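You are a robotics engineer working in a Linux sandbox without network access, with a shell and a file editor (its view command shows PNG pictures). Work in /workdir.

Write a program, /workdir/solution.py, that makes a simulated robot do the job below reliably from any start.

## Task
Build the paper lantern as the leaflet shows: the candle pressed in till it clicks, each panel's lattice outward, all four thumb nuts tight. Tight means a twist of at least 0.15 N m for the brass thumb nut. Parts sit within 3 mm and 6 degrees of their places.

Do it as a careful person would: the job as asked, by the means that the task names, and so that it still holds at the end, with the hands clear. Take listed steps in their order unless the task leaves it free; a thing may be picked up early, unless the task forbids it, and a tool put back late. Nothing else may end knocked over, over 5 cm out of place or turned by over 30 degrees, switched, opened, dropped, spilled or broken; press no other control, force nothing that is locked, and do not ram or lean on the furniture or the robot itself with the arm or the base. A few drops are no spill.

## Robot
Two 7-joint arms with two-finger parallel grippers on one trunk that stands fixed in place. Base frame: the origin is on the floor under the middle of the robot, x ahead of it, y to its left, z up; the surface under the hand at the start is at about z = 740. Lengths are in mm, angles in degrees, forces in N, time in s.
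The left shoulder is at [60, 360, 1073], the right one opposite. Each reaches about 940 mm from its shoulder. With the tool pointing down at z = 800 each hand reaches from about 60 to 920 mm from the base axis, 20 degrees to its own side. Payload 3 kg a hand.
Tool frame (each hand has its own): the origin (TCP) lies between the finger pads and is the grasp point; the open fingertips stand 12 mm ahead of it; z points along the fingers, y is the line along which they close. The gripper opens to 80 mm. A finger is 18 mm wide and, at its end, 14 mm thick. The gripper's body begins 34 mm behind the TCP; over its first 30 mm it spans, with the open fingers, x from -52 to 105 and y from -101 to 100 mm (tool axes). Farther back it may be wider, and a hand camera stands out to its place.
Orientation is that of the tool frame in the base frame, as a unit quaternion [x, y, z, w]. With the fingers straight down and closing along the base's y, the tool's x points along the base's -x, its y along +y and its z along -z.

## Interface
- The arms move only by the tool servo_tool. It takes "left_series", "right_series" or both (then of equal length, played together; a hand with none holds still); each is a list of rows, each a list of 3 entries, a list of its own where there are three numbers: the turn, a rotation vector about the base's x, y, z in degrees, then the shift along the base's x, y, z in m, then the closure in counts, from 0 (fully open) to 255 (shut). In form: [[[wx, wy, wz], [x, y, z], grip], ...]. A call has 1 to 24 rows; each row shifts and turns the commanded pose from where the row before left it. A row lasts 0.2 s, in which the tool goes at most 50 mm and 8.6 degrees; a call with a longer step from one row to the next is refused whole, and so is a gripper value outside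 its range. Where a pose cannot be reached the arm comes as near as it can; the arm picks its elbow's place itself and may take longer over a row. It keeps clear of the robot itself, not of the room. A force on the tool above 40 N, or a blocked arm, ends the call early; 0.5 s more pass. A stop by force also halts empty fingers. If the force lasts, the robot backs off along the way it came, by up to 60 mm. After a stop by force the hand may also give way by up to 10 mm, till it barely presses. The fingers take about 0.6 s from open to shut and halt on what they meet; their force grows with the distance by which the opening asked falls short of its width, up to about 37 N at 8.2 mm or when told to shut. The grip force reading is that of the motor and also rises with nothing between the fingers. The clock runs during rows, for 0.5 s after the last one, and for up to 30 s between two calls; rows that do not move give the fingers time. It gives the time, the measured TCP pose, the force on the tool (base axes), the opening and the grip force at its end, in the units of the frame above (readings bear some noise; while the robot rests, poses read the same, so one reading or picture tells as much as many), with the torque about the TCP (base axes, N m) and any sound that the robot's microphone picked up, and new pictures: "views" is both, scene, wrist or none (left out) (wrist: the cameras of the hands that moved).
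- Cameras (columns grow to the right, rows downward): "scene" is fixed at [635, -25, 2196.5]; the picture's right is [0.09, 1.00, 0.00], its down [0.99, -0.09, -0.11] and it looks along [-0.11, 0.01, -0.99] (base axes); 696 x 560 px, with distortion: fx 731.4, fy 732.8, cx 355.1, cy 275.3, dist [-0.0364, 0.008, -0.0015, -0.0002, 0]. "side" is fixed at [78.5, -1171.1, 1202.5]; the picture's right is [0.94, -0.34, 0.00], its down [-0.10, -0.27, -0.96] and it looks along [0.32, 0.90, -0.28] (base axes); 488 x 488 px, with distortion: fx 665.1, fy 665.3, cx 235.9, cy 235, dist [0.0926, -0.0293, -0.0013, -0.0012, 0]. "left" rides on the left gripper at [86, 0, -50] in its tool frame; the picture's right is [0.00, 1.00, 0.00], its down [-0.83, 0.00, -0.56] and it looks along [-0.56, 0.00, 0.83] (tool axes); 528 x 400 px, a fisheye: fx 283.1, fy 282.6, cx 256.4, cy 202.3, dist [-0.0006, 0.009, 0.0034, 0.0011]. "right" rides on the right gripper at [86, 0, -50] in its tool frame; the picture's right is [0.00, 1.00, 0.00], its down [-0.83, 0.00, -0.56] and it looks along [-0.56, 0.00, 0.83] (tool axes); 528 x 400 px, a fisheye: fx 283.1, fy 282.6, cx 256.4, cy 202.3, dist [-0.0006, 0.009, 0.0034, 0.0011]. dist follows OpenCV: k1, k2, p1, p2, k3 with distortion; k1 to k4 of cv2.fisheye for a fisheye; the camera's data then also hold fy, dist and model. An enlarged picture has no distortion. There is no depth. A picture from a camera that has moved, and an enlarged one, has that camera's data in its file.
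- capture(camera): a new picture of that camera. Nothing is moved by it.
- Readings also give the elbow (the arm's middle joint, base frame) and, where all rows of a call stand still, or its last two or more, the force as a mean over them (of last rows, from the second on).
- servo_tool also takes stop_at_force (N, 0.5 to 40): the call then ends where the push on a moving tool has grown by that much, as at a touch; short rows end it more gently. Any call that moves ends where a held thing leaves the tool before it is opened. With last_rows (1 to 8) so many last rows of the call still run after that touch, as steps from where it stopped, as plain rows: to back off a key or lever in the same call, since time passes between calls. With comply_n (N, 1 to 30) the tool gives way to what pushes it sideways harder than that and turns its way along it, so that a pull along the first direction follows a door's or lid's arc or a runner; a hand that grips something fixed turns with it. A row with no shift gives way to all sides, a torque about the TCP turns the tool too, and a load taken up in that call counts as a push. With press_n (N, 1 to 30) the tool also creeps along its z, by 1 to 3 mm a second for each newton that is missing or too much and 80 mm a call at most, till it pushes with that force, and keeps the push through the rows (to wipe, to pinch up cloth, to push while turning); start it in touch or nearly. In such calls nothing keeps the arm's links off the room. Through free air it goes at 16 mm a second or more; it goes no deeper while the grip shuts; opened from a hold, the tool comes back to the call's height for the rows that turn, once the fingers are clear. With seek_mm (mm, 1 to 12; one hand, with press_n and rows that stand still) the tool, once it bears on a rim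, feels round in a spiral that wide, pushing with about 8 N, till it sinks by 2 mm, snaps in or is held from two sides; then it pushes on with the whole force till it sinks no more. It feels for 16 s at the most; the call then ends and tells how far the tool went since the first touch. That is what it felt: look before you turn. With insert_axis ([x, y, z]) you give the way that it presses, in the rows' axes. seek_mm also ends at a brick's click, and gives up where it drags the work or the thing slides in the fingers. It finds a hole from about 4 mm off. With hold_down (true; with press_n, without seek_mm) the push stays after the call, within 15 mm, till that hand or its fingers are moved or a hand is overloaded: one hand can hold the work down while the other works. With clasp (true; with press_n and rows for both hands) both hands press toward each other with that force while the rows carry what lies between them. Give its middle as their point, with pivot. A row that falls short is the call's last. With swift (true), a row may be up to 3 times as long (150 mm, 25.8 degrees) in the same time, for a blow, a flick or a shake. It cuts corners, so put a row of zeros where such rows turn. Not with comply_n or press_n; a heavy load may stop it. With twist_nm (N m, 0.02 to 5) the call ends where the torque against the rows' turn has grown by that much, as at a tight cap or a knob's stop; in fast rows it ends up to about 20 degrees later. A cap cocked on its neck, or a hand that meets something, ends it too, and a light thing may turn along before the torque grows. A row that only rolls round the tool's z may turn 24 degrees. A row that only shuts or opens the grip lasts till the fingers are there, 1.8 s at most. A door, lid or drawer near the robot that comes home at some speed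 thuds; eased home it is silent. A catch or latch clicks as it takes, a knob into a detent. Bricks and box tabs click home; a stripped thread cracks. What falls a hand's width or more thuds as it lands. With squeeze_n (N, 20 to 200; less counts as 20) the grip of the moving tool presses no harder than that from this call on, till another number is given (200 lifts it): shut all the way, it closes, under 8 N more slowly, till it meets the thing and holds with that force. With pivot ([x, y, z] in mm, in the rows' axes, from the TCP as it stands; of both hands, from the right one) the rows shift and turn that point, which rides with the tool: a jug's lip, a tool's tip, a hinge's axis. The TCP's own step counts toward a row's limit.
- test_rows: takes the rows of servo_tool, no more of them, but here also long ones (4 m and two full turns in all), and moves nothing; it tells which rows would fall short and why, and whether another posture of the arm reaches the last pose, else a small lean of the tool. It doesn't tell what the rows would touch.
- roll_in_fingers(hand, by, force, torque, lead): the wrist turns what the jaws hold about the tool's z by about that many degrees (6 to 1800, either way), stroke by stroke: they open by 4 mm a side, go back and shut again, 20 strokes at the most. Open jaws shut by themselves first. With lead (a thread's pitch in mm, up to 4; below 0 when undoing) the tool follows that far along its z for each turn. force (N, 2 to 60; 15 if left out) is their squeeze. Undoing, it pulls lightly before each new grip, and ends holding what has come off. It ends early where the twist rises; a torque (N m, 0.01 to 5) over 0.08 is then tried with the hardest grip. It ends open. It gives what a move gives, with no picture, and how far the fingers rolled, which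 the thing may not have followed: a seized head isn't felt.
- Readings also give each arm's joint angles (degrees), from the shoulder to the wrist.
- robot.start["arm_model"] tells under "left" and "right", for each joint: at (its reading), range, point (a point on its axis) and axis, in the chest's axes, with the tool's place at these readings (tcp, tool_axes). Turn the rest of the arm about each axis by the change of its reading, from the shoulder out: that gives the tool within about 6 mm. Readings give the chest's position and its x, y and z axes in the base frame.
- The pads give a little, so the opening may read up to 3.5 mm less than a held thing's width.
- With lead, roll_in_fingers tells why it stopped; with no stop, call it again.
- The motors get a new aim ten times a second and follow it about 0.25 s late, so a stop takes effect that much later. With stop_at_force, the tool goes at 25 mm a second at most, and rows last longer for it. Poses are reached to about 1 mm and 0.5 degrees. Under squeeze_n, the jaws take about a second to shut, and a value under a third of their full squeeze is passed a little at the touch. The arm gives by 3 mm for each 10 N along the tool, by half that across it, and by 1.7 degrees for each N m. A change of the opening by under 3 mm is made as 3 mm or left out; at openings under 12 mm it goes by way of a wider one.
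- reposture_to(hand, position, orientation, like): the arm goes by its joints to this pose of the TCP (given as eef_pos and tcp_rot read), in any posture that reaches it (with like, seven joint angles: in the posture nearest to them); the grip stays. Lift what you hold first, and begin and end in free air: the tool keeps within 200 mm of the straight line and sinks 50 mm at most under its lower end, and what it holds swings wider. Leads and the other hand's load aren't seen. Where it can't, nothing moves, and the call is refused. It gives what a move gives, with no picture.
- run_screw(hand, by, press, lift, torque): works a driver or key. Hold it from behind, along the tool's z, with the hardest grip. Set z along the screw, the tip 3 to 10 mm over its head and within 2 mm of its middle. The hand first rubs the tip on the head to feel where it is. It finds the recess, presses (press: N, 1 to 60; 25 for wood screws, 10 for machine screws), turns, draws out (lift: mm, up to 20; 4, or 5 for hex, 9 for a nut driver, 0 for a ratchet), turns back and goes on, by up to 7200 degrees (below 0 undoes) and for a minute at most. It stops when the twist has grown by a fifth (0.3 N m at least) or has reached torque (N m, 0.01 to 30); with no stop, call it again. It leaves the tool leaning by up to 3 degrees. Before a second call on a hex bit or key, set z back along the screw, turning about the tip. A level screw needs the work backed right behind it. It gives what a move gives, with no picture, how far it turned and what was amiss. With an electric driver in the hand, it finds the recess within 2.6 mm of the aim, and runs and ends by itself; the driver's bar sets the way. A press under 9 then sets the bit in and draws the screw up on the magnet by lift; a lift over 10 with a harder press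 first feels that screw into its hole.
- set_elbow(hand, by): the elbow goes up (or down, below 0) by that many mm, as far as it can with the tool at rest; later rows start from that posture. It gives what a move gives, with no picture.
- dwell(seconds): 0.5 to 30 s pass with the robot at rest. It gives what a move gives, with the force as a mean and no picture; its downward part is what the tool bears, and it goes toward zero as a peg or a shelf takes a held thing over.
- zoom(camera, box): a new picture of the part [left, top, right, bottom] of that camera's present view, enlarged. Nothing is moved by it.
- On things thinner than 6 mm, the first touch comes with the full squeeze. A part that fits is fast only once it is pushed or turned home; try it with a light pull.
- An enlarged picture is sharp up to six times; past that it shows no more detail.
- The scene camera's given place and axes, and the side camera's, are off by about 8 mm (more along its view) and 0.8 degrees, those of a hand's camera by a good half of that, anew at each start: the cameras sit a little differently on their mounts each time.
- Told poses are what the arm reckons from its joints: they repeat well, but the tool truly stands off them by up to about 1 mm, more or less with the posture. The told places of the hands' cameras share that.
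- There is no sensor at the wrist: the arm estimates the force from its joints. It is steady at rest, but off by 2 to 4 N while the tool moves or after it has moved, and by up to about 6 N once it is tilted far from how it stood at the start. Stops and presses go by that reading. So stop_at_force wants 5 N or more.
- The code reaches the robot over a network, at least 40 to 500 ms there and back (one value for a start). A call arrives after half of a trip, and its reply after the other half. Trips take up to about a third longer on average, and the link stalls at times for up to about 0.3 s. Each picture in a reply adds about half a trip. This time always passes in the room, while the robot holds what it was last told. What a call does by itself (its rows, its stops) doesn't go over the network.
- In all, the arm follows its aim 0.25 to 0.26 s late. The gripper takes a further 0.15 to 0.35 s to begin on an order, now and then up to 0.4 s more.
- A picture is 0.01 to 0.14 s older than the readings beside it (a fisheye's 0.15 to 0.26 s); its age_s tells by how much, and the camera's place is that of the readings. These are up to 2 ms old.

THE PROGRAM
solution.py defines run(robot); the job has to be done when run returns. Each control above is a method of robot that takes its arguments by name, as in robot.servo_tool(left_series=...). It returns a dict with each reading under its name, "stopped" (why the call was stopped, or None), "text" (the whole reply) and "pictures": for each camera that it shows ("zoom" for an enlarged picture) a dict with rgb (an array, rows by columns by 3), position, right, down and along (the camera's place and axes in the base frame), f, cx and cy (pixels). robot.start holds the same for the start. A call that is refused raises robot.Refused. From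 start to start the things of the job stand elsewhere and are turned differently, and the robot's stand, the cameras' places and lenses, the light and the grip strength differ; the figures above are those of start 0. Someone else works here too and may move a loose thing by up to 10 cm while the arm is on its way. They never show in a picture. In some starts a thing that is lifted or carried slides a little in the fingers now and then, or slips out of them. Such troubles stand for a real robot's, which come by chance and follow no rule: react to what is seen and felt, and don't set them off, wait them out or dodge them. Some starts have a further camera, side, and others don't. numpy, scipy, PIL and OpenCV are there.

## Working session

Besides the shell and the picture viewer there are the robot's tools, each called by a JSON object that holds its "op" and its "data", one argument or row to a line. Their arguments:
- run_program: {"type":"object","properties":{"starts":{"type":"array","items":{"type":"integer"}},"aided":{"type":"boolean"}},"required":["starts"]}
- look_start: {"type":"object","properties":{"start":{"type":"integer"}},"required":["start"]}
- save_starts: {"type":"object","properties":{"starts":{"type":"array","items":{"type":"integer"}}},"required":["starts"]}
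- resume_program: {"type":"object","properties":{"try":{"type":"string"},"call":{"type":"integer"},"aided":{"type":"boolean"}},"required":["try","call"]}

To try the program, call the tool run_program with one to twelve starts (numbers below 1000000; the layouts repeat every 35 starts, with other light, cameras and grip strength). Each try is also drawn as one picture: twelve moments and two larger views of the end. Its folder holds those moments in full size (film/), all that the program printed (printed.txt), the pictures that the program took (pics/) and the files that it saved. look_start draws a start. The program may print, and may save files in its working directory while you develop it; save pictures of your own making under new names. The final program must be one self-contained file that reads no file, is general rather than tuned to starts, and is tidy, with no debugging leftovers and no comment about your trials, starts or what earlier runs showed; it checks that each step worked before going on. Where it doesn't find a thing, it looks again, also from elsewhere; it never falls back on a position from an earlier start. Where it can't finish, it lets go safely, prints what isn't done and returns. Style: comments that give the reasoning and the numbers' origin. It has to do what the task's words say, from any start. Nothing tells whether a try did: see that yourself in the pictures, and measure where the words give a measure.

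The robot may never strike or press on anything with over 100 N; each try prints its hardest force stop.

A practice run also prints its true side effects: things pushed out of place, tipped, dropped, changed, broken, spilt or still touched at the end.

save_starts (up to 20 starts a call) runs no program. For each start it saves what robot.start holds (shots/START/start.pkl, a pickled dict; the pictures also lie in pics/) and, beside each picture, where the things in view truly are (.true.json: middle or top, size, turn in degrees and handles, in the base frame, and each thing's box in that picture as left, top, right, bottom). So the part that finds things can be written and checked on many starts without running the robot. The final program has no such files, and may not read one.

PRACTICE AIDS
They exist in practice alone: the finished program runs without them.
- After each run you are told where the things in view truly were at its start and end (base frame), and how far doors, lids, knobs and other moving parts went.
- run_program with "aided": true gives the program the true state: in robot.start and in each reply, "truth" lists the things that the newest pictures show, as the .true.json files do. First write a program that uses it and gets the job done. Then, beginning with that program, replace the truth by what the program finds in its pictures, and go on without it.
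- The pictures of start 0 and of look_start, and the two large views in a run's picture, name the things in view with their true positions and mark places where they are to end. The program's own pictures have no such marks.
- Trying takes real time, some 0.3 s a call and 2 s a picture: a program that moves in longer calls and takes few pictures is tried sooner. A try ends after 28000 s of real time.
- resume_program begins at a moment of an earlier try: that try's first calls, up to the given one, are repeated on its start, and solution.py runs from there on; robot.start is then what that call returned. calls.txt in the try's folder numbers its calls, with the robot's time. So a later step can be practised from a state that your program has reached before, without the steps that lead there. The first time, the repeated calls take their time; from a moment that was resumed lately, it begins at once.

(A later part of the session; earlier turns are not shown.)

View /workdir/runs/034_start28/film.png

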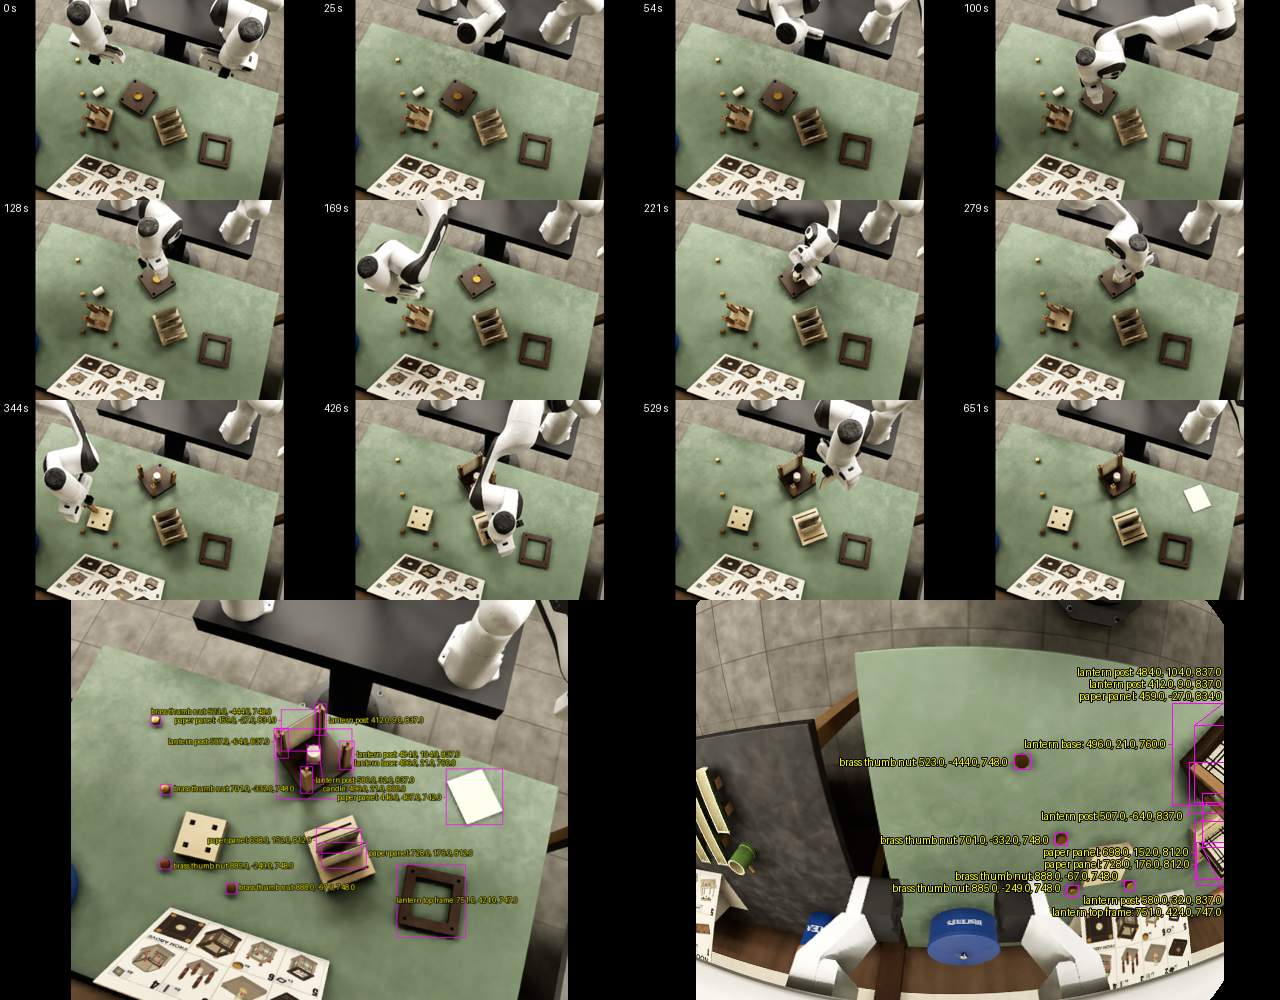

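```bash
cd /workdir; awk '$1>=222' runs/034_start28/log.txt | cut -c1-230 | head -150
```

```text
 222    364       touch stopped in row 6 (  F [-1.1, -0.1, 1.0] T [-0.06, -0.11, 0.26] o 19.9
 222    364       sink_to right (411.6 8.6 887.5|-127.3 0.1 -179.6) 6 => 3.95
 222    364     lower => True
 222    364   > release  right post(411.9 9.1 769.0|-37.4 -0.0 -0.1) seat(411.6 8.7 770.0|-37.4 0.0 0.0)
 225    367   fit 1 post:0.99 base:0.96 post:1.00 candle:0.84 | base(0.3 0.1 -1.4|-0.1 0.0 0.0) post(0.4 0.2 -1.4|-0.2 -0.0 -0.1) 
 225    367   groove_turn  post(412.0 8.6 770.0|-37.5 -0.0 -0.1)  => 0.00
 225    367   confirm  right post(412.0 8.6 770.0|-37.5 -0.0 -0.1) seat(411.9 8.8 770.0|-37.5 0.0 0.0) => None
 226    368 > fit_panel 
 229    376   fit 1 panel stand:1.00 panel:1.00 panel:0.25 panel:0.97 panel:0.98 | panel stand(-0.0 3.3 -0.7|0.5 0.0 0.0) panel(0.4 3.3 -0.7|0.6 0.0 1.9) panel(-3.2 3.4 -0.7|0.6 0.0 1.9) panel(-0.3 3.3 -0.7|0.6 0.0 1.8) 
 229    376   lattice_turn  panel(668.1 128.6 748.0|-51.6 0.0 1.9)  => None
 229    376   > look_over  left panel(668.1 128.6 748.0|-51.6 0.0 1.9)  
 231    379     fit 1 panel:0.97 panel stand:0.95 panel:0.98 panel:0.96 | panel stand(0.5 -0.5 -0.3|0.2 0.0 0.0) panel(0.7 -0.6 -0.3|0.2 0.0 2.0) panel(0.9 -0.6 -0.3|0.2 0.0 -1.9) panel(-0.3 -0.5 -0.3|0.2 0.0 1.8) 
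 231    379     lattice_turn  panel(668.1 127.6 748.0|-51.5 0.0 2.0)  => 0
 231    379   look_over => 0
 231    379   lattice_turn  panel(699.6 152.3 748.0|-51.5 0.0 -1.9)  => 0
 231    379   lattice_turn  panel(730.2 178.2 748.0|-51.4 0.0 1.8)  => 0
 231    379   lattice_turn  panel(762.0 202.5 748.0|-51.4 0.0 0.0)  => 180
 232    379   plan     => left panel(668.1 127.6 748.0|-51.5 0.0 2.0) grip(0.0 0.0 122.0|180.0 0.0 180.0)c0.0 seat(459.5 -27.7 770.0|-37.5 0.0 0.0)
 235    384   fit 1 panel:0.88 panel stand:1.00 panel:1.00 panel:0.88 | panel stand(-0.5 -0.7 -0.3|-0.3 0.0 0.0) panel(-0.7 -0.7 -0.3|-0.3 0.0 1.9) panel(-0.6 -0.6 -0.3|-0.2 0.0 -2.0) panel(-0.4 -0.7 -0.3|0.0 0.0 1.8) 
 235    384   > grasp  left panel(667.2 127.7 748.0|-51.7 0.0 1.9) grip(0.0 0.0 122.0|180.0 0.0 180.0)c0.0
 238    388     steer 3 miss [ 0.05 -0.45  0.22] lag [ 0.49 -1.22 -1.55] q7 -52.8 -30 stretch 558
 240    391     shut 4.5 28.9
 240    391   grasp => [-0.03 -0.02  1.  ]
 241    392   > put  left panel(666.4 126.5 772.6|-51.6 -0.3 1.8) seat(459.5 -27.7 770.0|-37.5 0.0 0.0)
 241    392     > lower  left panel(666.4 126.5 772.6|-51.6 -0.3 1.8) seat(459.5 -27.7 770.0|-37.5 0.0 0.0) 0 0
 244    395       fit 2 panel:1.00 | panel(-1.4 0.1 -0.2|0.1 0.6 0.1) 
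 244    395       gauge_load  left panel(638.3 -25.5 956.5|-37.6 0.4 0.2) => True
 246    398       fit 1 panel:1.00 base:0.93 post:0.86 post:0.81 post:0.91 post:0.93 candle:1.00 | base(-0.1 0.2 -0.7|0.3 0.0 0.0) post(0.3 -0.4 -0.7|0.1 0.0 0.0) post(0.0 -0.7 -0.7|0.3 -0.0 -0.0) 
 246    398       line_up  left panel(460.0 -26.5 930.2|-37.4 -0.3 0.1) seat(459.8 -27.6 770.0|-37.2 0.0 0.0) => True True
 252    404       steer 6 miss [ 0.13  0.16 -0.35] lag [ 1.01 -0.67 -1.78] q7 0.6 7 stretch 502
 253    405       sink_to left (460.0 -28.2 1026.2|142.7 0.6 -179.9) 6 => -0.35
 254    405       fit 1 panel:0.94 base:0.95 post:0.98 post:0.88 post:0.90 post:0.96 candle:1.00 | base(0.0 0.4 -0.8|0.1 0.0 0.0) post(0.2 -0.0 -0.8|0.0 -0.0 -0.1) post(-0.1 -0.6 -0.8|-0.2 0.0 0.0) 
 254    405       line_up  left panel(460.2 -28.5 904.3|-37.4 -0.3 0.0) seat(460.1 -27.4 770.0|-37.1 0.0 0.0) => True True
 258    410       steer 4 miss [0.04 0.07 0.35] lag [ 0.95 -0.99 -1.54] q7 -2.7 7 stretch 494
 260    416       touch stopped in row 4 (  F [1.2, 0.4, 1.1] T [0.11, 0.03, 0.01] o 4.5
 260    416       sink_to left (460.4 -27.8 887.2|142.7 0.6 -179.9) 6 => 4.85
 260    416     lower => True
 260    416   > release  left panel(460.8 -28.1 769.9|-37.4 -0.2 0.1) seat(460.1 -27.4 770.0|-37.1 0.0 0.0)
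 263    419   fit 1 panel:0.97 base:0.84 post:0.91 post:0.85 post:0.91 candle:0.95 | base(-0.1 -0.2 -0.4|-0.1 0.0 0.0) panel(-0.2 -0.2 -0.4|-0.3 -0.0 0.1) 
 263    419   confirm  left panel(459.8 -27.5 770.0|-37.4 0.0 0.1) seat(459.8 -27.5 770.0|-37.2 0.0 0.0) => None
 264    421 > fit_panel 
 265    421   plan     => left panel(761.4 202.2 748.0|128.3 0.0 0.0) grip(0.0 0.0 122.0|-0.0 0.0 180.0)c0.0 seat(532.2 68.2 770.0|142.8 0.0 0.0)
 268    426   fit 1 panel:0.65 panel stand:1.00 panel:0.85 panel:0.85 | panel stand(-0.2 -0.0 -0.2|0.2 0.0 0.0) panel(0.1 -0.0 -0.2|0.1 0.0 -1.9) panel(-0.1 0.1 -0.2|0.1 0.0 2.0) panel(0.4 0.3 -0.2|0.9 0.0 1.4) 
 268    426   fit 1 panel:0.65 panel stand:1.00 panel:0.86 panel:0.85 | panel stand(-0.2 -0.0 -0.2|0.2 0.0 0.0) panel(0.1 -0.0 -0.2|0.1 0.0 -1.9) panel(-0.1 0.1 -0.2|0.1 0.0 2.0) panel(0.4 0.4 -0.2|0.9 -0.0 3.4) 
 268    426   fit 1 panel:0.68 panel stand:1.00 panel:0.85 panel:0.85 | panel stand(-0.2 -0.0 -0.2|0.2 0.0 0.0) panel(0.1 -0.0 -0.2|0.1 0.0 -1.9) panel(-0.1 0.1 -0.2|0.1 -0.0 2.0) panel(0.4 0.4 -0.2|0.9 0.0 -0.6) 
 268    426   > grasp  left panel(760.8 202.3 748.0|129.1 -0.0 1.4) grip(0.0 0.0 122.0|-0.0 0.0 180.0)c0.0
 269    429     steer 1 miss [ 0.6  -0.25  0.87] lag [0.31 0.24 0.46] q7 -58.8 -38 stretch 636
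 271    431     shut 4.5 28.8
 271    431   grasp => [0.02 0.02 1.  ]
 272    433   > put  left panel(761.7 201.4 772.6|129.2 0.3 1.4) seat(532.2 68.2 770.0|142.8 0.0 0.0)
 272    433     > lower  left panel(761.7 201.4 772.6|129.2 0.3 1.4) seat(532.2 68.2 770.0|142.8 0.0 0.0) 0 0
 275    437       fit 2 panel:0.72 | panel(2.1 -0.1 -0.1|0.0 -0.4 -0.5) 
 275    437       fit 2 panel:0.75 | panel(2.2 1.0 0.0|-0.0 -0.7 0.0) 
 275    437       gauge_load  left panel(590.5 188.8 955.3|142.8 -0.2 -0.4) => True
 277    439       fit 1 panel:0.36 base:0.90 post:1.00 post:0.90 post:0.93 post:0.92 panel:0.41 candle:0.97 | base(0.2 -0.7 -0.6|-0.1 0.0 0.0) post(-0.7 0.8 -0.6|-0.8 0.1 0.1) post(0.9 0.1 -0.6|-0.3 -0.0 0.0) 
 277    439       line_up  left panel(532.8 67.3 928.1|143.0 0.2 0.0) seat(532.1 67.4 770.0|142.7 0.0 0.0) => False True
 278    440     lower => False
 278    440     > lower  left panel(532.7 68.1 927.5|143.1 0.3 -0.1) seat(532.1 67.4 770.0|142.7 0.0 0.0) 0 0
 281    442       fit 2 panel:0.76 | panel(-0.1 -0.0 -0.1|0.1 0.3 0.0) 
 281    442       fit 2 panel:0.74 | panel(-0.2 0.1 -0.5|0.1 0.5 0.0) 
 281    442       gauge_load  left panel(532.9 186.9 955.5|143.1 0.5 0.0) => True
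 283    445       fit 1 panel:0.43 base:0.88 post:0.95 post:0.95 post:0.86 post:0.97 panel:0.78 candle:0.98 | base(-0.2 0.1 -0.3|0.0 0.0 0.0) post(-0.2 -0.2 -0.3|-0.8 0.1 0.1) post(0.1 -0.5 -0.3|-0.1 -0.1 0.0) 
 283    445       line_up  left panel(532.2 66.5 928.0|143.0 0.1 0.1) seat(532.0 67.6 770.0|142.8 0.0 0.0) => False True
 284    446     lower => False
 284    446     > lower  left panel(531.9 67.0 927.5|143.0 0.1 0.1) seat(532.0 67.6 770.0|142.8 0.0 0.0) 1 0
 287    448       fit 2 panel:0.65 | panel(0.0 0.9 0.1|-0.0 -0.3 0.4) f287_14
 287    448       fit 2 panel:0.67 | panel(0.2 1.0 0.2|-0.0 -1.1 0.4) f287_15
 287    448       gauge_load  left panel(411.6 66.6 955.6|142.8 -0.2 0.6) => True
 289    450       fit 1 panel:0.27 base:0.92 post:0.95 post:0.94 post:0.88 post:0.90 panel:0.81 candle:0.98 | base(-0.1 0.2 -0.5|0.0 0.0 0.0) post(-0.2 -0.3 -0.5|-0.7 0.0 0.2) post(-0.0 -0.5 -0.5|-0.2 -0.1 0.1) 
 289    450       line_up  left panel(532.8 67.0 928.5|143.1 0.3 -0.0) seat(532.0 67.9 770.0|142.8 0.0 0.0) => False True
 290    452     lower => False
 290    452     > lower  left panel(532.1 67.5 927.8|143.1 0.3 -0.0) seat(532.0 67.9 770.0|142.8 0.0 0.0) -1 0
 293    454       fit 2 panel:0.73 | panel(0.1 -0.0 0.0|0.0 -0.2 0.1) 
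 293    454       fit 2 panel:0.74 | panel(0.1 -0.0 -0.1|0.0 -0.4 0.1) 
 293    454       gauge_load  left panel(532.0 187.9 955.6|143.0 -0.3 0.2) => True
 295    456       fit 1 panel:0.28 base:0.94 post:0.90 post:0.97 post:0.85 post:0.95 panel:0.74 candle:0.98 | base(0.4 0.7 -0.3|0.0 0.0 0.0) post(-0.8 -0.6 -0.3|-0.4 0.1 0.1) post(-0.3 0.3 -0.3|-0.1 -0.0 -0.0) 
 295    456       line_up  left panel(532.8 67.6 929.1|143.0 0.2 0.1) seat(532.7 68.2 770.0|142.8 0.0 0.0) => False True
 296    457     lower => False
 296    457     > lower  left panel(532.6 68.2 928.5|143.0 0.3 -0.0) seat(532.7 68.2 770.0|142.8 0.0 0.0) 0 1
 299    459       fit 2 panel:0.70 | panel(-0.0 -0.9 -0.1|0.1 0.4 -0.6) f299_16
 299    459       fit 2 panel:0.70 | panel(-0.1 -0.9 -0.1|0.1 0.6 -0.6) 
 299    459       gauge_load  left panel(533.9 188.7 955.6|143.0 0.5 -0.5) => True
 301    462       fit 1 panel:0.43 base:0.92 post:0.95 post:0.95 post:0.88 post:0.92 panel:0.78 candle:0.98 | base(0.2 -1.0 -0.5|-0.1 0.0 0.0) post(-0.6 1.1 -0.5|-0.7 0.1 0.1) post(1.2 -0.1 -0.5|-0.3 -0.0 0.1) 
 301    462       line_up  left panel(533.7 67.6 929.0|143.0 0.3 -0.1) seat(532.3 67.3 770.0|142.8 0.0 0.0) => False True
 302    463     lower => False
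 302    463     > lower  left panel(533.0 68.1 928.5|143.0 0.3 0.0) seat(532.3 67.3 770.0|142.8 0.0 0.0) 0 -1
 305    465       fit 2 panel:0.76 | panel(0.1 0.8 0.1|-0.0 -0.3 0.6) 
 305    465       fit 2 panel:0.74 | panel(0.1 0.9 -0.3|-0.0 -0.6 0.6) 
 305    465       gauge_load  left panel(531.6 186.4 956.0|143.0 -0.4 0.8) => True
 307    467       fit 1 panel:0.28 base:0.90 post:0.95 post:0.98 post:0.83 post:0.95 panel:0.74 candle:1.00 | base(-0.5 0.3 -0.5|0.0 0.0 0.0) post(0.1 -0.3 -0.5|-0.8 0.0 0.1) post(-0.1 -0.7 -0.5|-0.1 -0.0 -0.0) 
 307    467       line_up  left panel(533.2 66.9 929.2|143.1 0.2 0.1) seat(532.1 67.9 770.0|142.8 0.0 0.0) => False True
 308    469     lower => False
 308    469     > lower  left panel(533.2 67.7 928.7|143.1 0.3 0.0) seat(761.2 202.4 748.0|128.4 0.0 0.0) 0 0
 311    471       fit 2 panel:0.71 | panel(-0.0 -0.0 0.1|-0.0 -0.2 -0.1) 
 311    471       fit 2 panel:0.73 | panel(-0.2 -1.1 -0.3|0.0 0.4 -0.6) 
 311    471       gauge_load  left panel(581.4 201.5 934.7|128.6 0.0 0.1) => True
 313    475       fit 1 panel:0.69 panel stand:1.00 panel:0.12 panel:0.91 | panel stand(0.5 -0.5 0.1|0.8 0.0 0.0) 
 313    475       line_up  left panel(761.5 202.2 774.4|128.7 0.0 0.1) seat(760.6 202.4 748.0|129.3 0.0 0.0) => True True
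 317    479       steer 4 miss [-0.22 -0.12  0.41] lag [-0.06 -0.13 -0.59] q7 -59.6 -38 stretch 630
 318    481       touch stopped in row 6 (  F [2.4, -0.3, 0.3] T [0.2, 0.19, 0.01] o 4.5
 318    481       sink_to left (761.2 203.0 865.9|129.1 0.7 -180.0) 6 => 4.08
 318    481     lower => True
 318    481     > release  left panel(760.8 203.1 747.1|129.2 0.0 0.1) seat(760.6 202.4 748.0|129.3 0.0 0.0)
 320    484     !! put the panel doesn't go into its place
 321    485 > fit_panel 
 322    485   plan     => left panel(760.6 202.4 748.0|129.3 0.0 0.0) grip(0.0 0.0 122.0|-0.0 0.0 180.0)c0.0 seat(532.1 67.9 770.0|142.8 0.0 0.0)
 325    488   fit 1 panel:0.71 panel stand:1.00 panel:0.78 panel:0.86 | panel stand(-0.1 0.3 0.1|-0.0 0.0 0.0) panel(0.1 0.1 0.1|0.2 0.0 0.1) panel(0.0 0.4 0.1|-0.1 0.0 1.9) panel(0.6 0.3 0.1|-0.0 0.0 0.9) 
 325    488   fit 1 panel:0.71 panel stand:1.00 panel:0.71 panel:0.86 | panel stand(-0.1 0.3 0.1|-0.0 0.0 0.0) panel(0.1 0.1 0.1|0.2 0.0 0.1) panel(0.1 0.4 0.1|-0.1 0.0 1.9) panel(0.6 0.3 0.1|-0.0 0.0 2.9) 
 325    488   fit 1 panel:0.70 panel stand:1.00 panel:0.75 panel:0.86 | panel stand(-0.1 0.3 0.1|-0.0 0.0 0.0) panel(0.1 0.1 0.1|0.2 0.0 0.1) panel(0.1 0.4 0.1|-0.1 0.0 1.9) panel(0.6 0.3 0.1|-0.0 -0.0 -1.1) 
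 325    488   > grasp  left panel(760.0 202.7 748.0|129.2 0.0 0.9) grip(0.0 0.0 122.0|-0.0 0.0 180.0)c0.0
 328    493     steer 3 miss [-0.62  0.18 -0.32] lag [-0.31  0.56  0.1 ] q7 -59.4 -38 stretch 634
 330    496     shut 4.5 28.8
 330    496   grasp => [0.01 0.01 1.  ]
 331    497   > put  left panel(759.3 203.2 772.5|129.4 0.2 0.9) seat(532.1 67.9 770.0|142.8 0.0 0.0)
 331    497     > lower  left panel(759.3 203.2 772.5|129.4 0.2 0.9) seat(532.1 67.9 770.0|142.8 0.0 0.0) 0 0
 334    501       fit 2 panel:0.72 | panel(0.5 0.9 0.0|-0.0 -0.2 -0.1) 
 334    501       fit 2 panel:0.72 | panel(0.5 0.9 0.0|0.0 -0.2 -0.1) 
 334    501       gauge_load  left panel(591.7 186.1 954.1|142.8 0.2 0.1) => True
 336    503       fit 1 panel:0.30 base:0.88 post:0.74 post:0.91 post:0.82 post:0.97 panel:0.78 candle:0.98 | base(0.4 0.2 -0.1|0.0 0.0 0.0) post(-0.8 -0.2 -0.1|-0.9 0.1 0.1) post(0.2 0.1 -0.1|-0.2 -0.1 0.0) 
 336    503       line_up  left panel(532.5 67.2 927.1|142.9 0.1 0.0) seat(532.5 67.8 770.0|142.8 0.0 0.0) => False True
 337    505     lower => False
 337    505     > lower  left panel(532.5 67.8 926.6|142.9 0.2 -0.1) seat(532.5 67.8 770.0|142.8 0.0 0.0) 0 0
 340    506       fit 2 panel:0.74 | panel(-0.1 -0.0 -0.0|0.1 0.0 -0.0) 
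 340    506       fit 2 panel:0.72 | panel(-0.1 -0.0 -0.3|0.0 -0.0 -0.0) 
 340    506       gauge_load  left panel(532.8 187.3 954.8|142.9 0.1 -0.0) => True
 342    509       fit 1 panel:0.22 base:0.90 post:0.95 post:0.97 post:0.88 post:0.95 panel:0.85 candle:0.97 | base(-0.0 -0.0 -0.2|0.0 0.0 0.0) post(-0.4 0.0 -0.2|-0.6 0.0 0.1) post(0.3 -0.2 -0.2|-0.2 -0.0 0.1) 
 342    509       line_up  left panel(533.1 67.3 927.5|143.0 0.1 -0.0) seat(532.5 67.8 770.0|142.8 0.0 0.0) => False True
 343    510     lower => False
 343    510     > lower  left panel(532.9 67.8 927.1|143.0 0.2 -0.1) seat(532.5 67.8 770.0|142.8 0.0 0.0) 1 0
 346    512       fit 2 panel:0.73 | panel(0.0 -0.0 -0.0|0.0 -0.0 0.1) 
 346    512       fit 2 panel:0.74 | panel(0.0 -0.0 -0.3|0.0 -0.1 0.1) 
 346    512       gauge_load  left panel(532.9 187.3 955.3|143.0 0.1 0.1) => True
 348    514       fit 1 panel:0.28 base:0.96 post:0.90 post:0.94 post:0.90 post:0.92 panel:0.78 candle:1.00 | base(-0.2 -0.3 -0.5|-0.0 0.0 0.0) post(-0.2 0.3 -0.5|-0.8 0.1 0.1) post(0.4 -0.4 -0.5|-0.2 0.0 0.0) 
 348    514       line_up  left panel(533.2 67.0 928.5|143.0 0.1 0.1) seat(532.2 67.7 770.0|142.8 0.0 0.0) => False True
 349    516     lower => False
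 349    516     > lower  left panel(532.9 67.9 926.9|143.0 0.1 0.0) seat(532.2 67.7 770.0|142.8 0.0 0.0) -1 0
 352    518       fit 2 panel:0.77 | panel(-0.1 -0.1 -0.0|0.0 0.0 -0.2) 
 352    518       fit 2 panel:0.73 | panel(-0.1 -0.9 -0.0|0.1 0.6 -0.5) 
 352    518       gauge_load  left panel(532.6 187.2 955.8|143.0 0.1 -0.1) => True
 354    520       fit 1 panel:0.21 base:0.91 post:0.90 post:0.94 post:0.87 post:0.92 panel:0.78 candle:0.97 | base(0.3 0.3 -0.1|0.0 0.0 0.0) post(-0.6 -0.3 -0.1|-0.7 0.1 0.1) post(0.0 -0.0 -0.1|-0.1 -0.1 0.0) 
 354    520       line_up  left panel(533.0 67.7 928.1|143.0 0.1 -0.1) seat(532.5 67.8 770.0|142.8 0.0 0.0) => False True
 355    521     lower => False
 355    521     > lower  left panel(532.6 68.3 927.6|143.0 0.1 -0.2) seat(532.5 67.8 770.0|142.8 0.0 0.0) 0 1
 358    523       fit 2 panel:0.71 | panel(0.1 0.0 -0.0|0.0 -0.1 0.2) 
 358    523       fit 2 panel:0.72 | panel(0.1 0.0 -0.3|0.0 -0.1 0.2) 
 358    523       gauge_load  left panel(533.0 187.7 956.1|143.0 0.0 0.1) => True
 360    525       fit 1 panel:0.25 base:0.91 post:0.90 post:0.94 post:0.84 post:0.92 panel:0.70 candle:0.97 | base(0.1 -0.0 -0.9|-0.0 0.0 0.0) post(-0.4 0.0 -0.9|-1.1 0.1 0.0) post(0.3 -0.2 -0.9|-0.1 -0.1 -0.0) 
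 360    525       line_up  left panel(532.7 67.4 928.2|143.0 0.1 0.1) seat(532.6 67.7 770.0|142.8 0.0 0.0) => False True
 361    527     lower => False
 361    527     > lower  left panel(532.3 68.1 927.9|143.1 0.1 0.0) seat(532.6 67.7 770.0|142.8 0.0 0.0) 0 -1
```

```bash
cd /workdir; ls runs/034_start28/pics | grep -E '^(27[3-7]|28[0-9])' ; cat mont.py; python3 mont.py m.png 4 480 runs/034_start28/f287_14.jpg runs/034_start28/pics/27[3-7]_*.png
```

```text
281_zoom.json
281_zoom.png
import sys,cv2,numpy as np
def mont(files,out,cols=3,h=480):
    ims=[]
    for f in files:
        im=cv2.imread(f) if isinstance(f,str) else f
        s=h/im.shape[0]; im=cv2.resize(im,None,fx=s,fy=s,interpolation=cv2.INTER_CUBIC if s>1 else cv2.INTER_AREA)
        if isinstance(f,str): cv2.putText(im,f.split('/')[-1][:-4],(4,16),0,0.5,(0,0,255),1)
        ims.append(im)
    w=max(i.shape[1] for i in ims)
    ims=[np.pad(i,((0,h-i.shape[0]),(0,w-i.shape[1]),(0,0))) for i in ims]
    while len(ims)%cols: ims.append(np.zeros_like(ims[0]))
    cv2.imwrite(out,np.vstack([np.hstack(ims[k:k+cols]) for k in range(0,len(ims),cols)]))
if __name__=='__main__':
    mont(sys.argv[4:],sys.argv[1],int(sys.argv[2]),int(sys.argv[3]))[ WARN:0@0.018] global loadsave.cpp:275 findDecoder imread_('runs/034_start28/pics/27[3-7]_*.png'): can't open/read file: check file path/integrity
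Traceback (most recent call last):
  File "/workdir/mont.py", line 14, in <module>
    mont(sys.argv[4:],sys.argv[1],int(sys.argv[2]),int(sys.argv[3]))
    ~~~~^^^^^^^^^^^^^^^^^^^^^^^^^^^^^^^^^^^^^^^^^^^^^^^^^^^^^^^^^^^^
  File "/workdir/mont.py", line 6, in mont
    s=h/im.shape[0]; im=cv2.resize(im,None,fx=s,fy=s,interpolation=cv2.INTER_CUBIC if s>1 else cv2.INTER_AREA)
        ^^^^^^^^
AttributeError: 'NoneType' object has no attribute 'shape'
```

View /workdir/m.png

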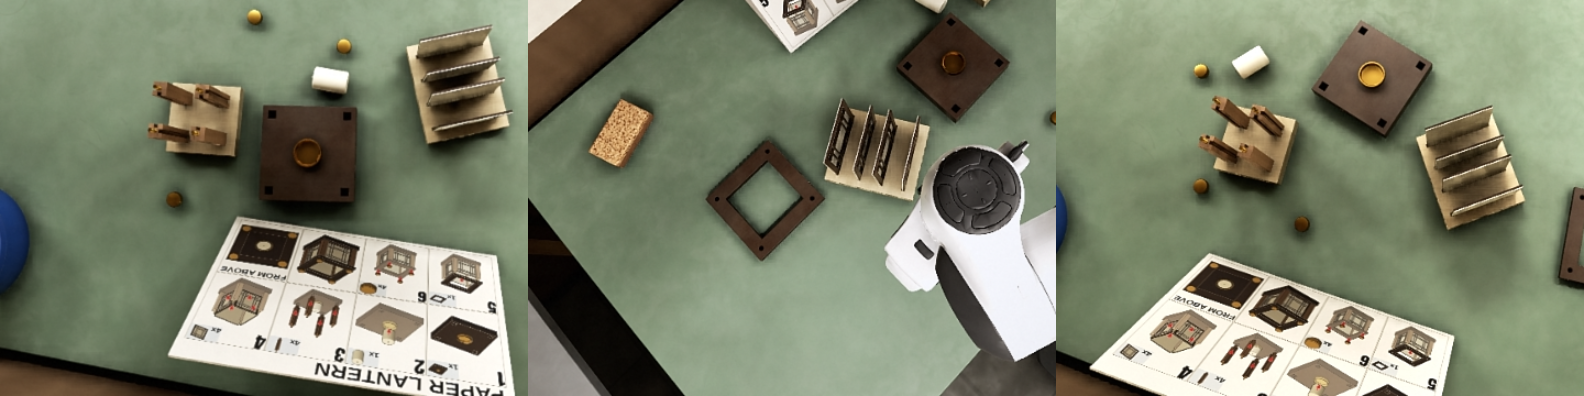

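```bash
cd /workdir; ls runs/034_start28/pics | grep png | tr '\n' ' '; python3 mont.py m.png 4 480 runs/034_start28/f287_14.jpg runs/034_start28/f299_16.jpg runs/034_start28/pics/281_zoom.png runs/034_start28/f396_17.jpg
```

```text
000_left.png 000_right.png 000_scene.png 000_side.png 003_right.png 006_right.png 008_right.png 012_left.png 014_left.png 017_left.png 021_zoom.png 023_zoom.png 026_zoom.png 028_zoom.png 031_zoom.png 033_zoom.png 040_zoom.png 042_zoom.png 045_zoom.png 047_zoom.png 050_zoom.png 052_zoom.png 060_zoom.png 063_left.png 068_left.png 076_zoom.png 078_zoom.png 080_zoom.png 083_zoom.png 085_zoom.png 087_zoom.png 092_zoom.png 095_zoom.png 097_zoom.png 099_zoom.png 102_zoom.png 105_zoom.png 110_zoom.png 116_zoom.png 125_zoom.png 130_zoom.png 137_zoom.png 139_zoom.png 152_zoom.png 163_zoom.png 167_zoom.png 172_zoom.png 178_zoom.png 180_zoom.png 186_zoom.png 191_zoom.png 198_zoom.png 200_zoom.png 210_zoom.png 216_zoom.png 221_zoom.png 224_zoom.png 234_zoom.png 239_zoom.png 244_zoom.png 250_zoom.png 252_zoom.png 259_zoom.png 263_zoom.png 265_zoom.png 270_zoom.png 278_zoom.png 279_zoom.png 281_zoom.png 290_zoom.png 299_zoom.png 305_zoom.png 311_zoom.png 312_zoom.png 314_zoom.png 317_zoom.png 318_zoom.png 320_zoom.png 323_zoom.png 324_zoom.png 327_zoom.png 330_zoom.png 331_zoom.png 333_zoom.png 336_zoom.png 337_zoom.png 339_zoom.png 342_zoom.png 343_zoom.png 345_zoom.png 348_zoom.png 349_zoom.png 352_zoom.png 364_zoom.png 373_zoom.png 374_zoom.png 376_zoom.png 379_zoom.png 380_zoom.png 382_zoom.png 385_zoom.png 386_zoom.png 388_zoom.png 391_zoom.png 392_zoom.png 394_zoom.png 397_zoom.png 398_zoom.png 400_zoom.png 404_zoom.png 405_zoom.png 407_zoom.png 410_zoom.png 411_zoom.png 413_zoom.png 423_zoom.png 431_zoom.png 432_zoom.png 434_zoom.png 437_zoom.png 438_zoom.png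 440_zoom.png 443_zoom.png 444_zoom.png 446_zoom.png 449_zoom.png 450_zoom.png 452_zoom.png 455_zoom.png 456_zoom.png 458_zoom.png 462_zoom.png 463_zoom.png 465_zoom.png 468_zoom.png 469_zoom.png 471_zoom.png 474_zoom.png 475_zoom.png 477_zoom.png 480_zoom.png 481_zoom.png 483_zoom.png 486_zoom.png 487_zoom.png 489_zoom.png 493_zoom.png 494_zoom.png 496_zoom.png 499_zoom.png 500_zoom.png 502_zoom.png 
```

View /workdir/m.png

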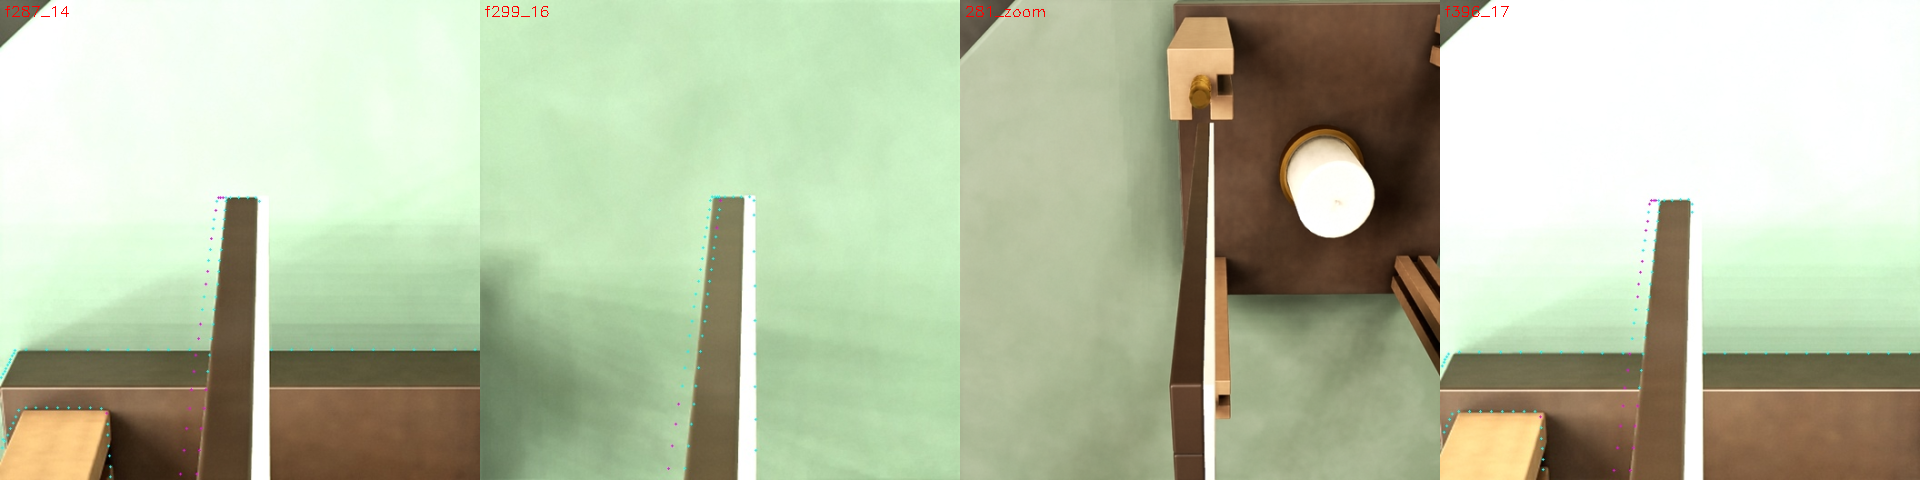

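```bash
cd /workdir; for d in runs/0{2[2-9],3}*_start*; do [ -f $d/log.txt ] && grep -H -B4 -E "left the tool|has slipped|slid" $d/log.txt | grep -v '^--' | cut -c1-210 | sed 's#runs/##; s#/log.txt##' ; done | head -120
```

```text
025_start0- 481   2015     > lower  left nut(388.5 -3.9 925.6|-47.0 0.2 -0.1) seat(390.0 -4.3 913.6|-46.9 0.0 0.0) 0 0
025_start0- 482   2015       fit 1 nut:0.75 frame:0.11 | base(-0.5 1.3 -0.0|-0.7 0.0 0.0) post(-1.2 2.0 -0.0|-0.7 0.0 0.0) nut(0.1 -0.1 -0.1|-0.0 0.0 -0.0) 
025_start0- 482   2015       line_up  left nut(388.5 -4.0 925.6|-47.0 0.2 -0.1) seat(390.0 -4.3 913.6|-46.9 0.0 0.0) => True False
025_start0- 483   2017       > find_again  left base(474.8 -7.0 739.6|-46.9 0.0 0.0)
025_start0: 484   2019         STOP stopped in row 4 (left hand): the held thing left the tool; the commanded pose is now the measured one heard None
025_start0: 484   2019         !! find_again the left arm was stopped on its way: stopped in row 4 (left hand): the held thing left the tool; the commanded pose is now the measured one
025_start0: 484   2019     !! put the nut has slipped from the fingers
025_start3-  42    109   fit 1 base:0.97 | base(-0.3 -0.3 0.8|0.1 0.0 0.0) 
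025_start3-  42    109   > grasp  left base(716.9 -70.4 740.8|-5.8 0.0 0.0) grip(0.0 0.0 45.0|150.0 0.0 180.0)c0.0
025_start3-  43    113     steer 1 miss [0.28 0.59 0.8 ] lag [-0.99  0.24 -0.17] q7 10.1 -3 stretch 699
025_start3-  45    116     shut 43.8 38.4
025_start3:  46    118     STOP stopped in row 5 (left hand): the held thing left the tool; the commanded pose is now the measured one heard None
025_start3:  46    118     !! grasp the left arm was stopped on its way: stopped in row 5 (left hand): the held thing left the tool; the commanded pose is now the measured one
029_start13- 335    575   fit 1 frame:0.99 | frame(-0.8 0.2 -0.1|-0.3 0.0 0.0) 
029_start13- 335    575   > grasp  left frame(614.9 251.9 740.0|-0.9 0.0 0.0) grip(0.0 62.0 15.5|180.0 0.0 180.0)c0.0
029_start13- 336    578     steer 1 miss [-0.09  0.32 -0.1 ] lag [-1.09  0.41 -0.54] q7 29.9 4 stretch 477
029_start13- 338    581     shut 25.5 29.3
029_start13: 339    583     STOP stopped in row 5 (left hand): the held thing left the tool; the commanded pose is now the measured one heard None
029_start13: 339    583     !! grasp the left arm was stopped on its way: stopped in row 5 (left hand): the held thing left the tool; the commanded pose is now the measured one
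029_start9-  92    190       fit 1 candle:1.00 | candle(0.7 0.0 0.7|0.1 -1.0 -0.1) 
029_start9-  92    190       gauge_load  left candle(504.4 -138.4 782.3|-30.0 89.1 -8.6) => True
029_start9-  92    190     > put  left candle(504.4 -138.4 782.3|-30.0 89.1 -8.6) seat(312.2 -120.6 758.0|-62.3 90.0 0.0)
029_start9-  92    190       > lower  left candle(504.4 -138.4 782.3|-30.0 89.1 -8.6) seat(312.2 -120.6 758.0|-62.3 90.0 0.0) 0 0
029_start9:  93    192         STOP stopped in row 4 (left hand): the held thing left the tool; the commanded pose is now the measured one heard None
029_start9:  93    192         !! lower the left arm was stopped on its way: stopped in row 4 (left hand): the held thing left the tool; the commanded pose is now the measured one
029_start9:  93    192       !! put the candle has slipped from the fingers
029_start9- 362    598     fit 1 nut:0.93 | nut(0.6 0.6 -1.0|0.0 0.0 -0.0) 
029_start9- 362    598     gauge_load  right nut(570.4 -268.9 763.8|-12.0 -0.1 -0.2) => True
029_start9- 362    598   > put  right nut(570.4 -268.9 763.8|-12.0 -0.1 -0.2) seat(464.6 128.0 914.0|82.6 0.0 0.0)
029_start9- 362    598     > lower  right nut(570.4 -268.9 763.8|-12.0 -0.1 -0.2) seat(464.6 128.0 914.0|82.6 0.0 0.0) 0 0
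029_start9: 363    602       STOP stopped in row 11 (right hand): the held thing left the tool; the commanded pose is now the measured one heard thud
029_start9: 363    602       !! lower the right arm was stopped on its way: stopped in row 11 (right hand): the held thing left the tool; the commanded pose is now the measured one
029_start9: 363    602     !! put the nut has slipped from the fingers
034_start19-  52    106   fit 1 base:0.88 | base(0.0 -0.7 -0.1|0.2 -0.3 -0.1) 
034_start19-  52    106   gauge_load  right base(777.0 4.0 763.9|9.9 -0.2 -0.1) => True
034_start19-  52    106   > put  right base(777.0 4.0 763.9|9.9 -0.2 -0.1) seat(450.0 -85.0 740.0|41.2 0.0 0.0)
034_start19-  52    106     > lower  right base(777.0 4.0 763.9|9.9 -0.2 -0.1) seat(450.0 -85.0 740.0|41.2 0.0 0.0) 0 0
034_start19:  53    109       STOP stopped in row 11 (right hand): the held thing left the tool; the commanded pose is now the measured one heard None
034_start19:  53    109       !! lower the right arm was stopped on its way: stopped in row 11 (right hand): the held thing left the tool; the commanded pose is now the measured one
034_start19:  53    109     !! put the base has slipped from the fingers
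034_start19- 336    525   > grasp  left panel(695.7 216.2 748.0|-86.1 -0.0 -1.9) grip(0.0 0.0 122.0|180.0 0.0 180.0)c0.0
034_start19- 338    527     steer 2 miss [-0.36  0.   -0.08] lag [-0.86 -0.9   0.11] q7 -97.2 -73 stretch 576
034_start19- 340    530     shut 4.4 29.9
034_start19- 340    530   grasp => [0.03 0.   1.  ]
034_start19: 341    531   STOP stopped in row 5 (left hand): the held thing left the tool; the commanded pose is now the measured one heard None
034_start19: 341    531   !! fit_panel the left arm was stopped on its way: stopped in row 5 (left hand): the held thing left the tool; the commanded pose is now the measured one
034_start19- 406    634   fit 1 nut:0.94 | nut(0.7 0.5 0.1|0.0 0.0 0.0) 
034_start19- 406    634   gauge_load  right nut(753.7 -269.7 764.7|4.7 0.2 0.1) => True
034_start19- 406    634   > put  right nut(753.7 -269.7 764.7|4.7 0.2 0.1) seat(456.9 2.7 914.0|40.6 0.0 0.0)
034_start19- 406    634     > lower  right nut(753.7 -269.7 764.7|4.7 0.2 0.1) seat(456.9 2.7 914.0|40.6 0.0 0.0) 0 0
034_start19: 407    636       STOP stopped in row 4 (right hand): the held thing left the tool; the commanded pose is now the measured one heard None
034_start19: 407    636       !! lower the right arm was stopped on its way: stopped in row 4 (right hand): the held thing left the tool; the commanded pose is now the measured one
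034_start19: 407    636     !! put the nut has slipped from the fingers
034_start31- 461   1110     shut 22.8 29.7
034_start31- 471   1120     twist  right => 0.06
034_start31- 472   1134     roll the twist at the wrist rose to the torque asked for 39.0 2 [434.2, 217.8, 929.4] F [-2.2, 0.1, -1.2] T [-0.03, -0.34, 0.02] None
034_start31- 479   1142     shut 22.8 30.0
034_start31: 486   1149     STOP stopped in row 1 (right hand): the held thing left the tool; the commanded pose is now the measured one heard None
034_start47- 185    329       fit 1 post:0.06 | post(0.4 -1.0 -0.2|-0.0 -0.1 -0.3) f185_4
034_start47- 185    329       fit 1 post:0.17 | post(1.1 -8.3 -1.1|-0.1 -0.0 -10.5) f185_5
034_start47- 185    329       gauge_load  right post(540.8 -114.3 793.5|130.6 -0.0 -0.0) => False
034_start47- 185    329       !! lower the post is not seen in the fingers
034_start47: 185    329     !! put the post has slipped from the fingers
034_start53-  99    217     fit 1 nut:1.00 | nut(0.4 -0.6 -1.1|0.0 0.0 -0.0) 
034_start53-  99    217     gauge_load  left nut(530.6 69.4 763.9|-5.4 0.0 0.2) => True
034_start53-  99    217     > put  left nut(530.6 69.4 763.9|-5.4 0.0 0.2) seat(370.0 -80.0 740.0|-26.2 0.0 0.0)
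034_start53-  99    217       > lower  left nut(530.6 69.4 763.9|-5.4 0.0 0.2) seat(370.0 -80.0 740.0|-26.2 0.0 0.0) 0 0
034_start53: 100    220         STOP stopped in row 9 (left hand): the held thing left the tool; the commanded pose is now the measured one heard None
034_start53: 100    220         !! lower the left arm was stopped on its way: stopped in row 9 (left hand): the held thing left the tool; the commanded pose is now the measured one
034_start53: 100    220       !! put the nut has slipped from the fingers
034_start69- 547   1387     fit 1 nut:0.97 | nut(0.7 -0.3 -1.0|-0.0 0.0 -0.0) 
034_start69- 547   1387     gauge_load  left nut(844.3 126.1 764.6|-6.7 -0.3 0.5) => True
034_start69- 547   1387     > put  left nut(844.3 126.1 764.6|-6.7 -0.3 0.5) seat(440.0 330.0 740.0|9.8 0.0 0.0)
034_start69- 547   1387       > lower  left nut(844.3 126.1 764.6|-6.7 -0.3 0.5) seat(440.0 330.0 740.0|9.8 0.0 0.0) 0 0
034_start69: 548   1389         STOP stopped in row 5 (left hand): the held thing left the tool; the commanded pose is now the measured one heard None
034_start69: 548   1389         !! lower the left arm was stopped on its way: stopped in row 5 (left hand): the held thing left the tool; the commanded pose is now the measured one
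034_start69: 548   1389       !! put the nut has slipped from the fingers
```

```bash
cd /workdir; for s in 47 69 19 53; do echo == $s; cat runs/034_start$s/printed.txt | cut -c1-260 | uniq -c | head -40; done
```

```text
== 47
      1 Setback: the post has slipped from the fingers
      1 Giving up: the post that was dropped is not to be seen
      1 Not done, left to fit: 2 of 4 posts, 4 of 4 panels, 1 of 1 top frame, 4 of 4 thumb nuts
      1 real 392s cpu 30s sim 348s calls 194
== 69
      1 Setback: the nut has slipped from the fingers
      1   File "solution.py", line 1247, in spot
      1     share = self.measure([view for view in views if view.mount is arm.mount], thing, 8, least)
      1   File "solution.py", line 1227, in measure
      1     share = fit(views, unknowns, self.things, span, parts)[0]
      1             ~~~^^^^^^^^^^^^^^^^^^^^^^^^^^^^^^^^^^^^^^^^^^^
      1   File "solution.py", line 2067, in fit
      1     tag=f"f{ST['calls']}_{ST['n']}"; ST['n']+=1; cv2.imwrite(tag+'.jpg',draw(views[-1],list({id(t):t for t in [*P,*things]}.values())))
      1                                                                              ~~~~~^^^^
      1 IndexError: list index out of range
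      1 
      1 real 1919s cpu 110s sim 1514s calls 607
== 19
      1 Setback: the base has slipped from the fingers
      1 Setback: the candle has been moved
      1 Setback: the left arm was stopped on its way: stopped in row 5 (left hand): the held thing left the tool; the commanded pose is now the measured one
      1 Setback: the nut has slipped from the fingers
      1   File "solution.py", line 1247, in spot
      1     share = self.measure([view for view in views if view.mount is arm.mount], thing, 8, least)
      1   File "solution.py", line 1227, in measure
      1     share = fit(views, unknowns, self.things, span, parts)[0]
      1             ~~~^^^^^^^^^^^^^^^^^^^^^^^^^^^^^^^^^^^^^^^^^^^
      1   File "solution.py", line 2067, in fit
      1     tag=f"f{ST['calls']}_{ST['n']}"; ST['n']+=1; cv2.imwrite(tag+'.jpg',draw(views[-1],list({id(t):t for t in [*P,*things]}.values())))
      1                                                                              ~~~~~^^^^
      1 IndexError: list index out of range
      1 
      1 real 879s cpu 72s sim 726s calls 446
== 53
      1 Setback: the nut has slipped from the fingers
      1 Setback: the left arm fell short of its goal
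      1 Setback: the fingers closed to 49.6 mm, not on the candle
      1 Setback: the right arm fell short of its goal
      1 Setback: the fingers closed to 49.6 mm, not on the candle
      1 Setback: the right arm fell short of its goal
      1 Setback: the fingers closed to 50.2 mm, not on the candle
      1 Setback: the right arm fell short of its goal
      1 Giving up: a step failed again and again
      1 Not done, left to fit: 1 of 1 candle, 4 of 4 posts, 4 of 4 panels, 1 of 1 top frame, 4 of 4 thumb nuts
      1 real 372s cpu 47s sim 365s calls 175
```

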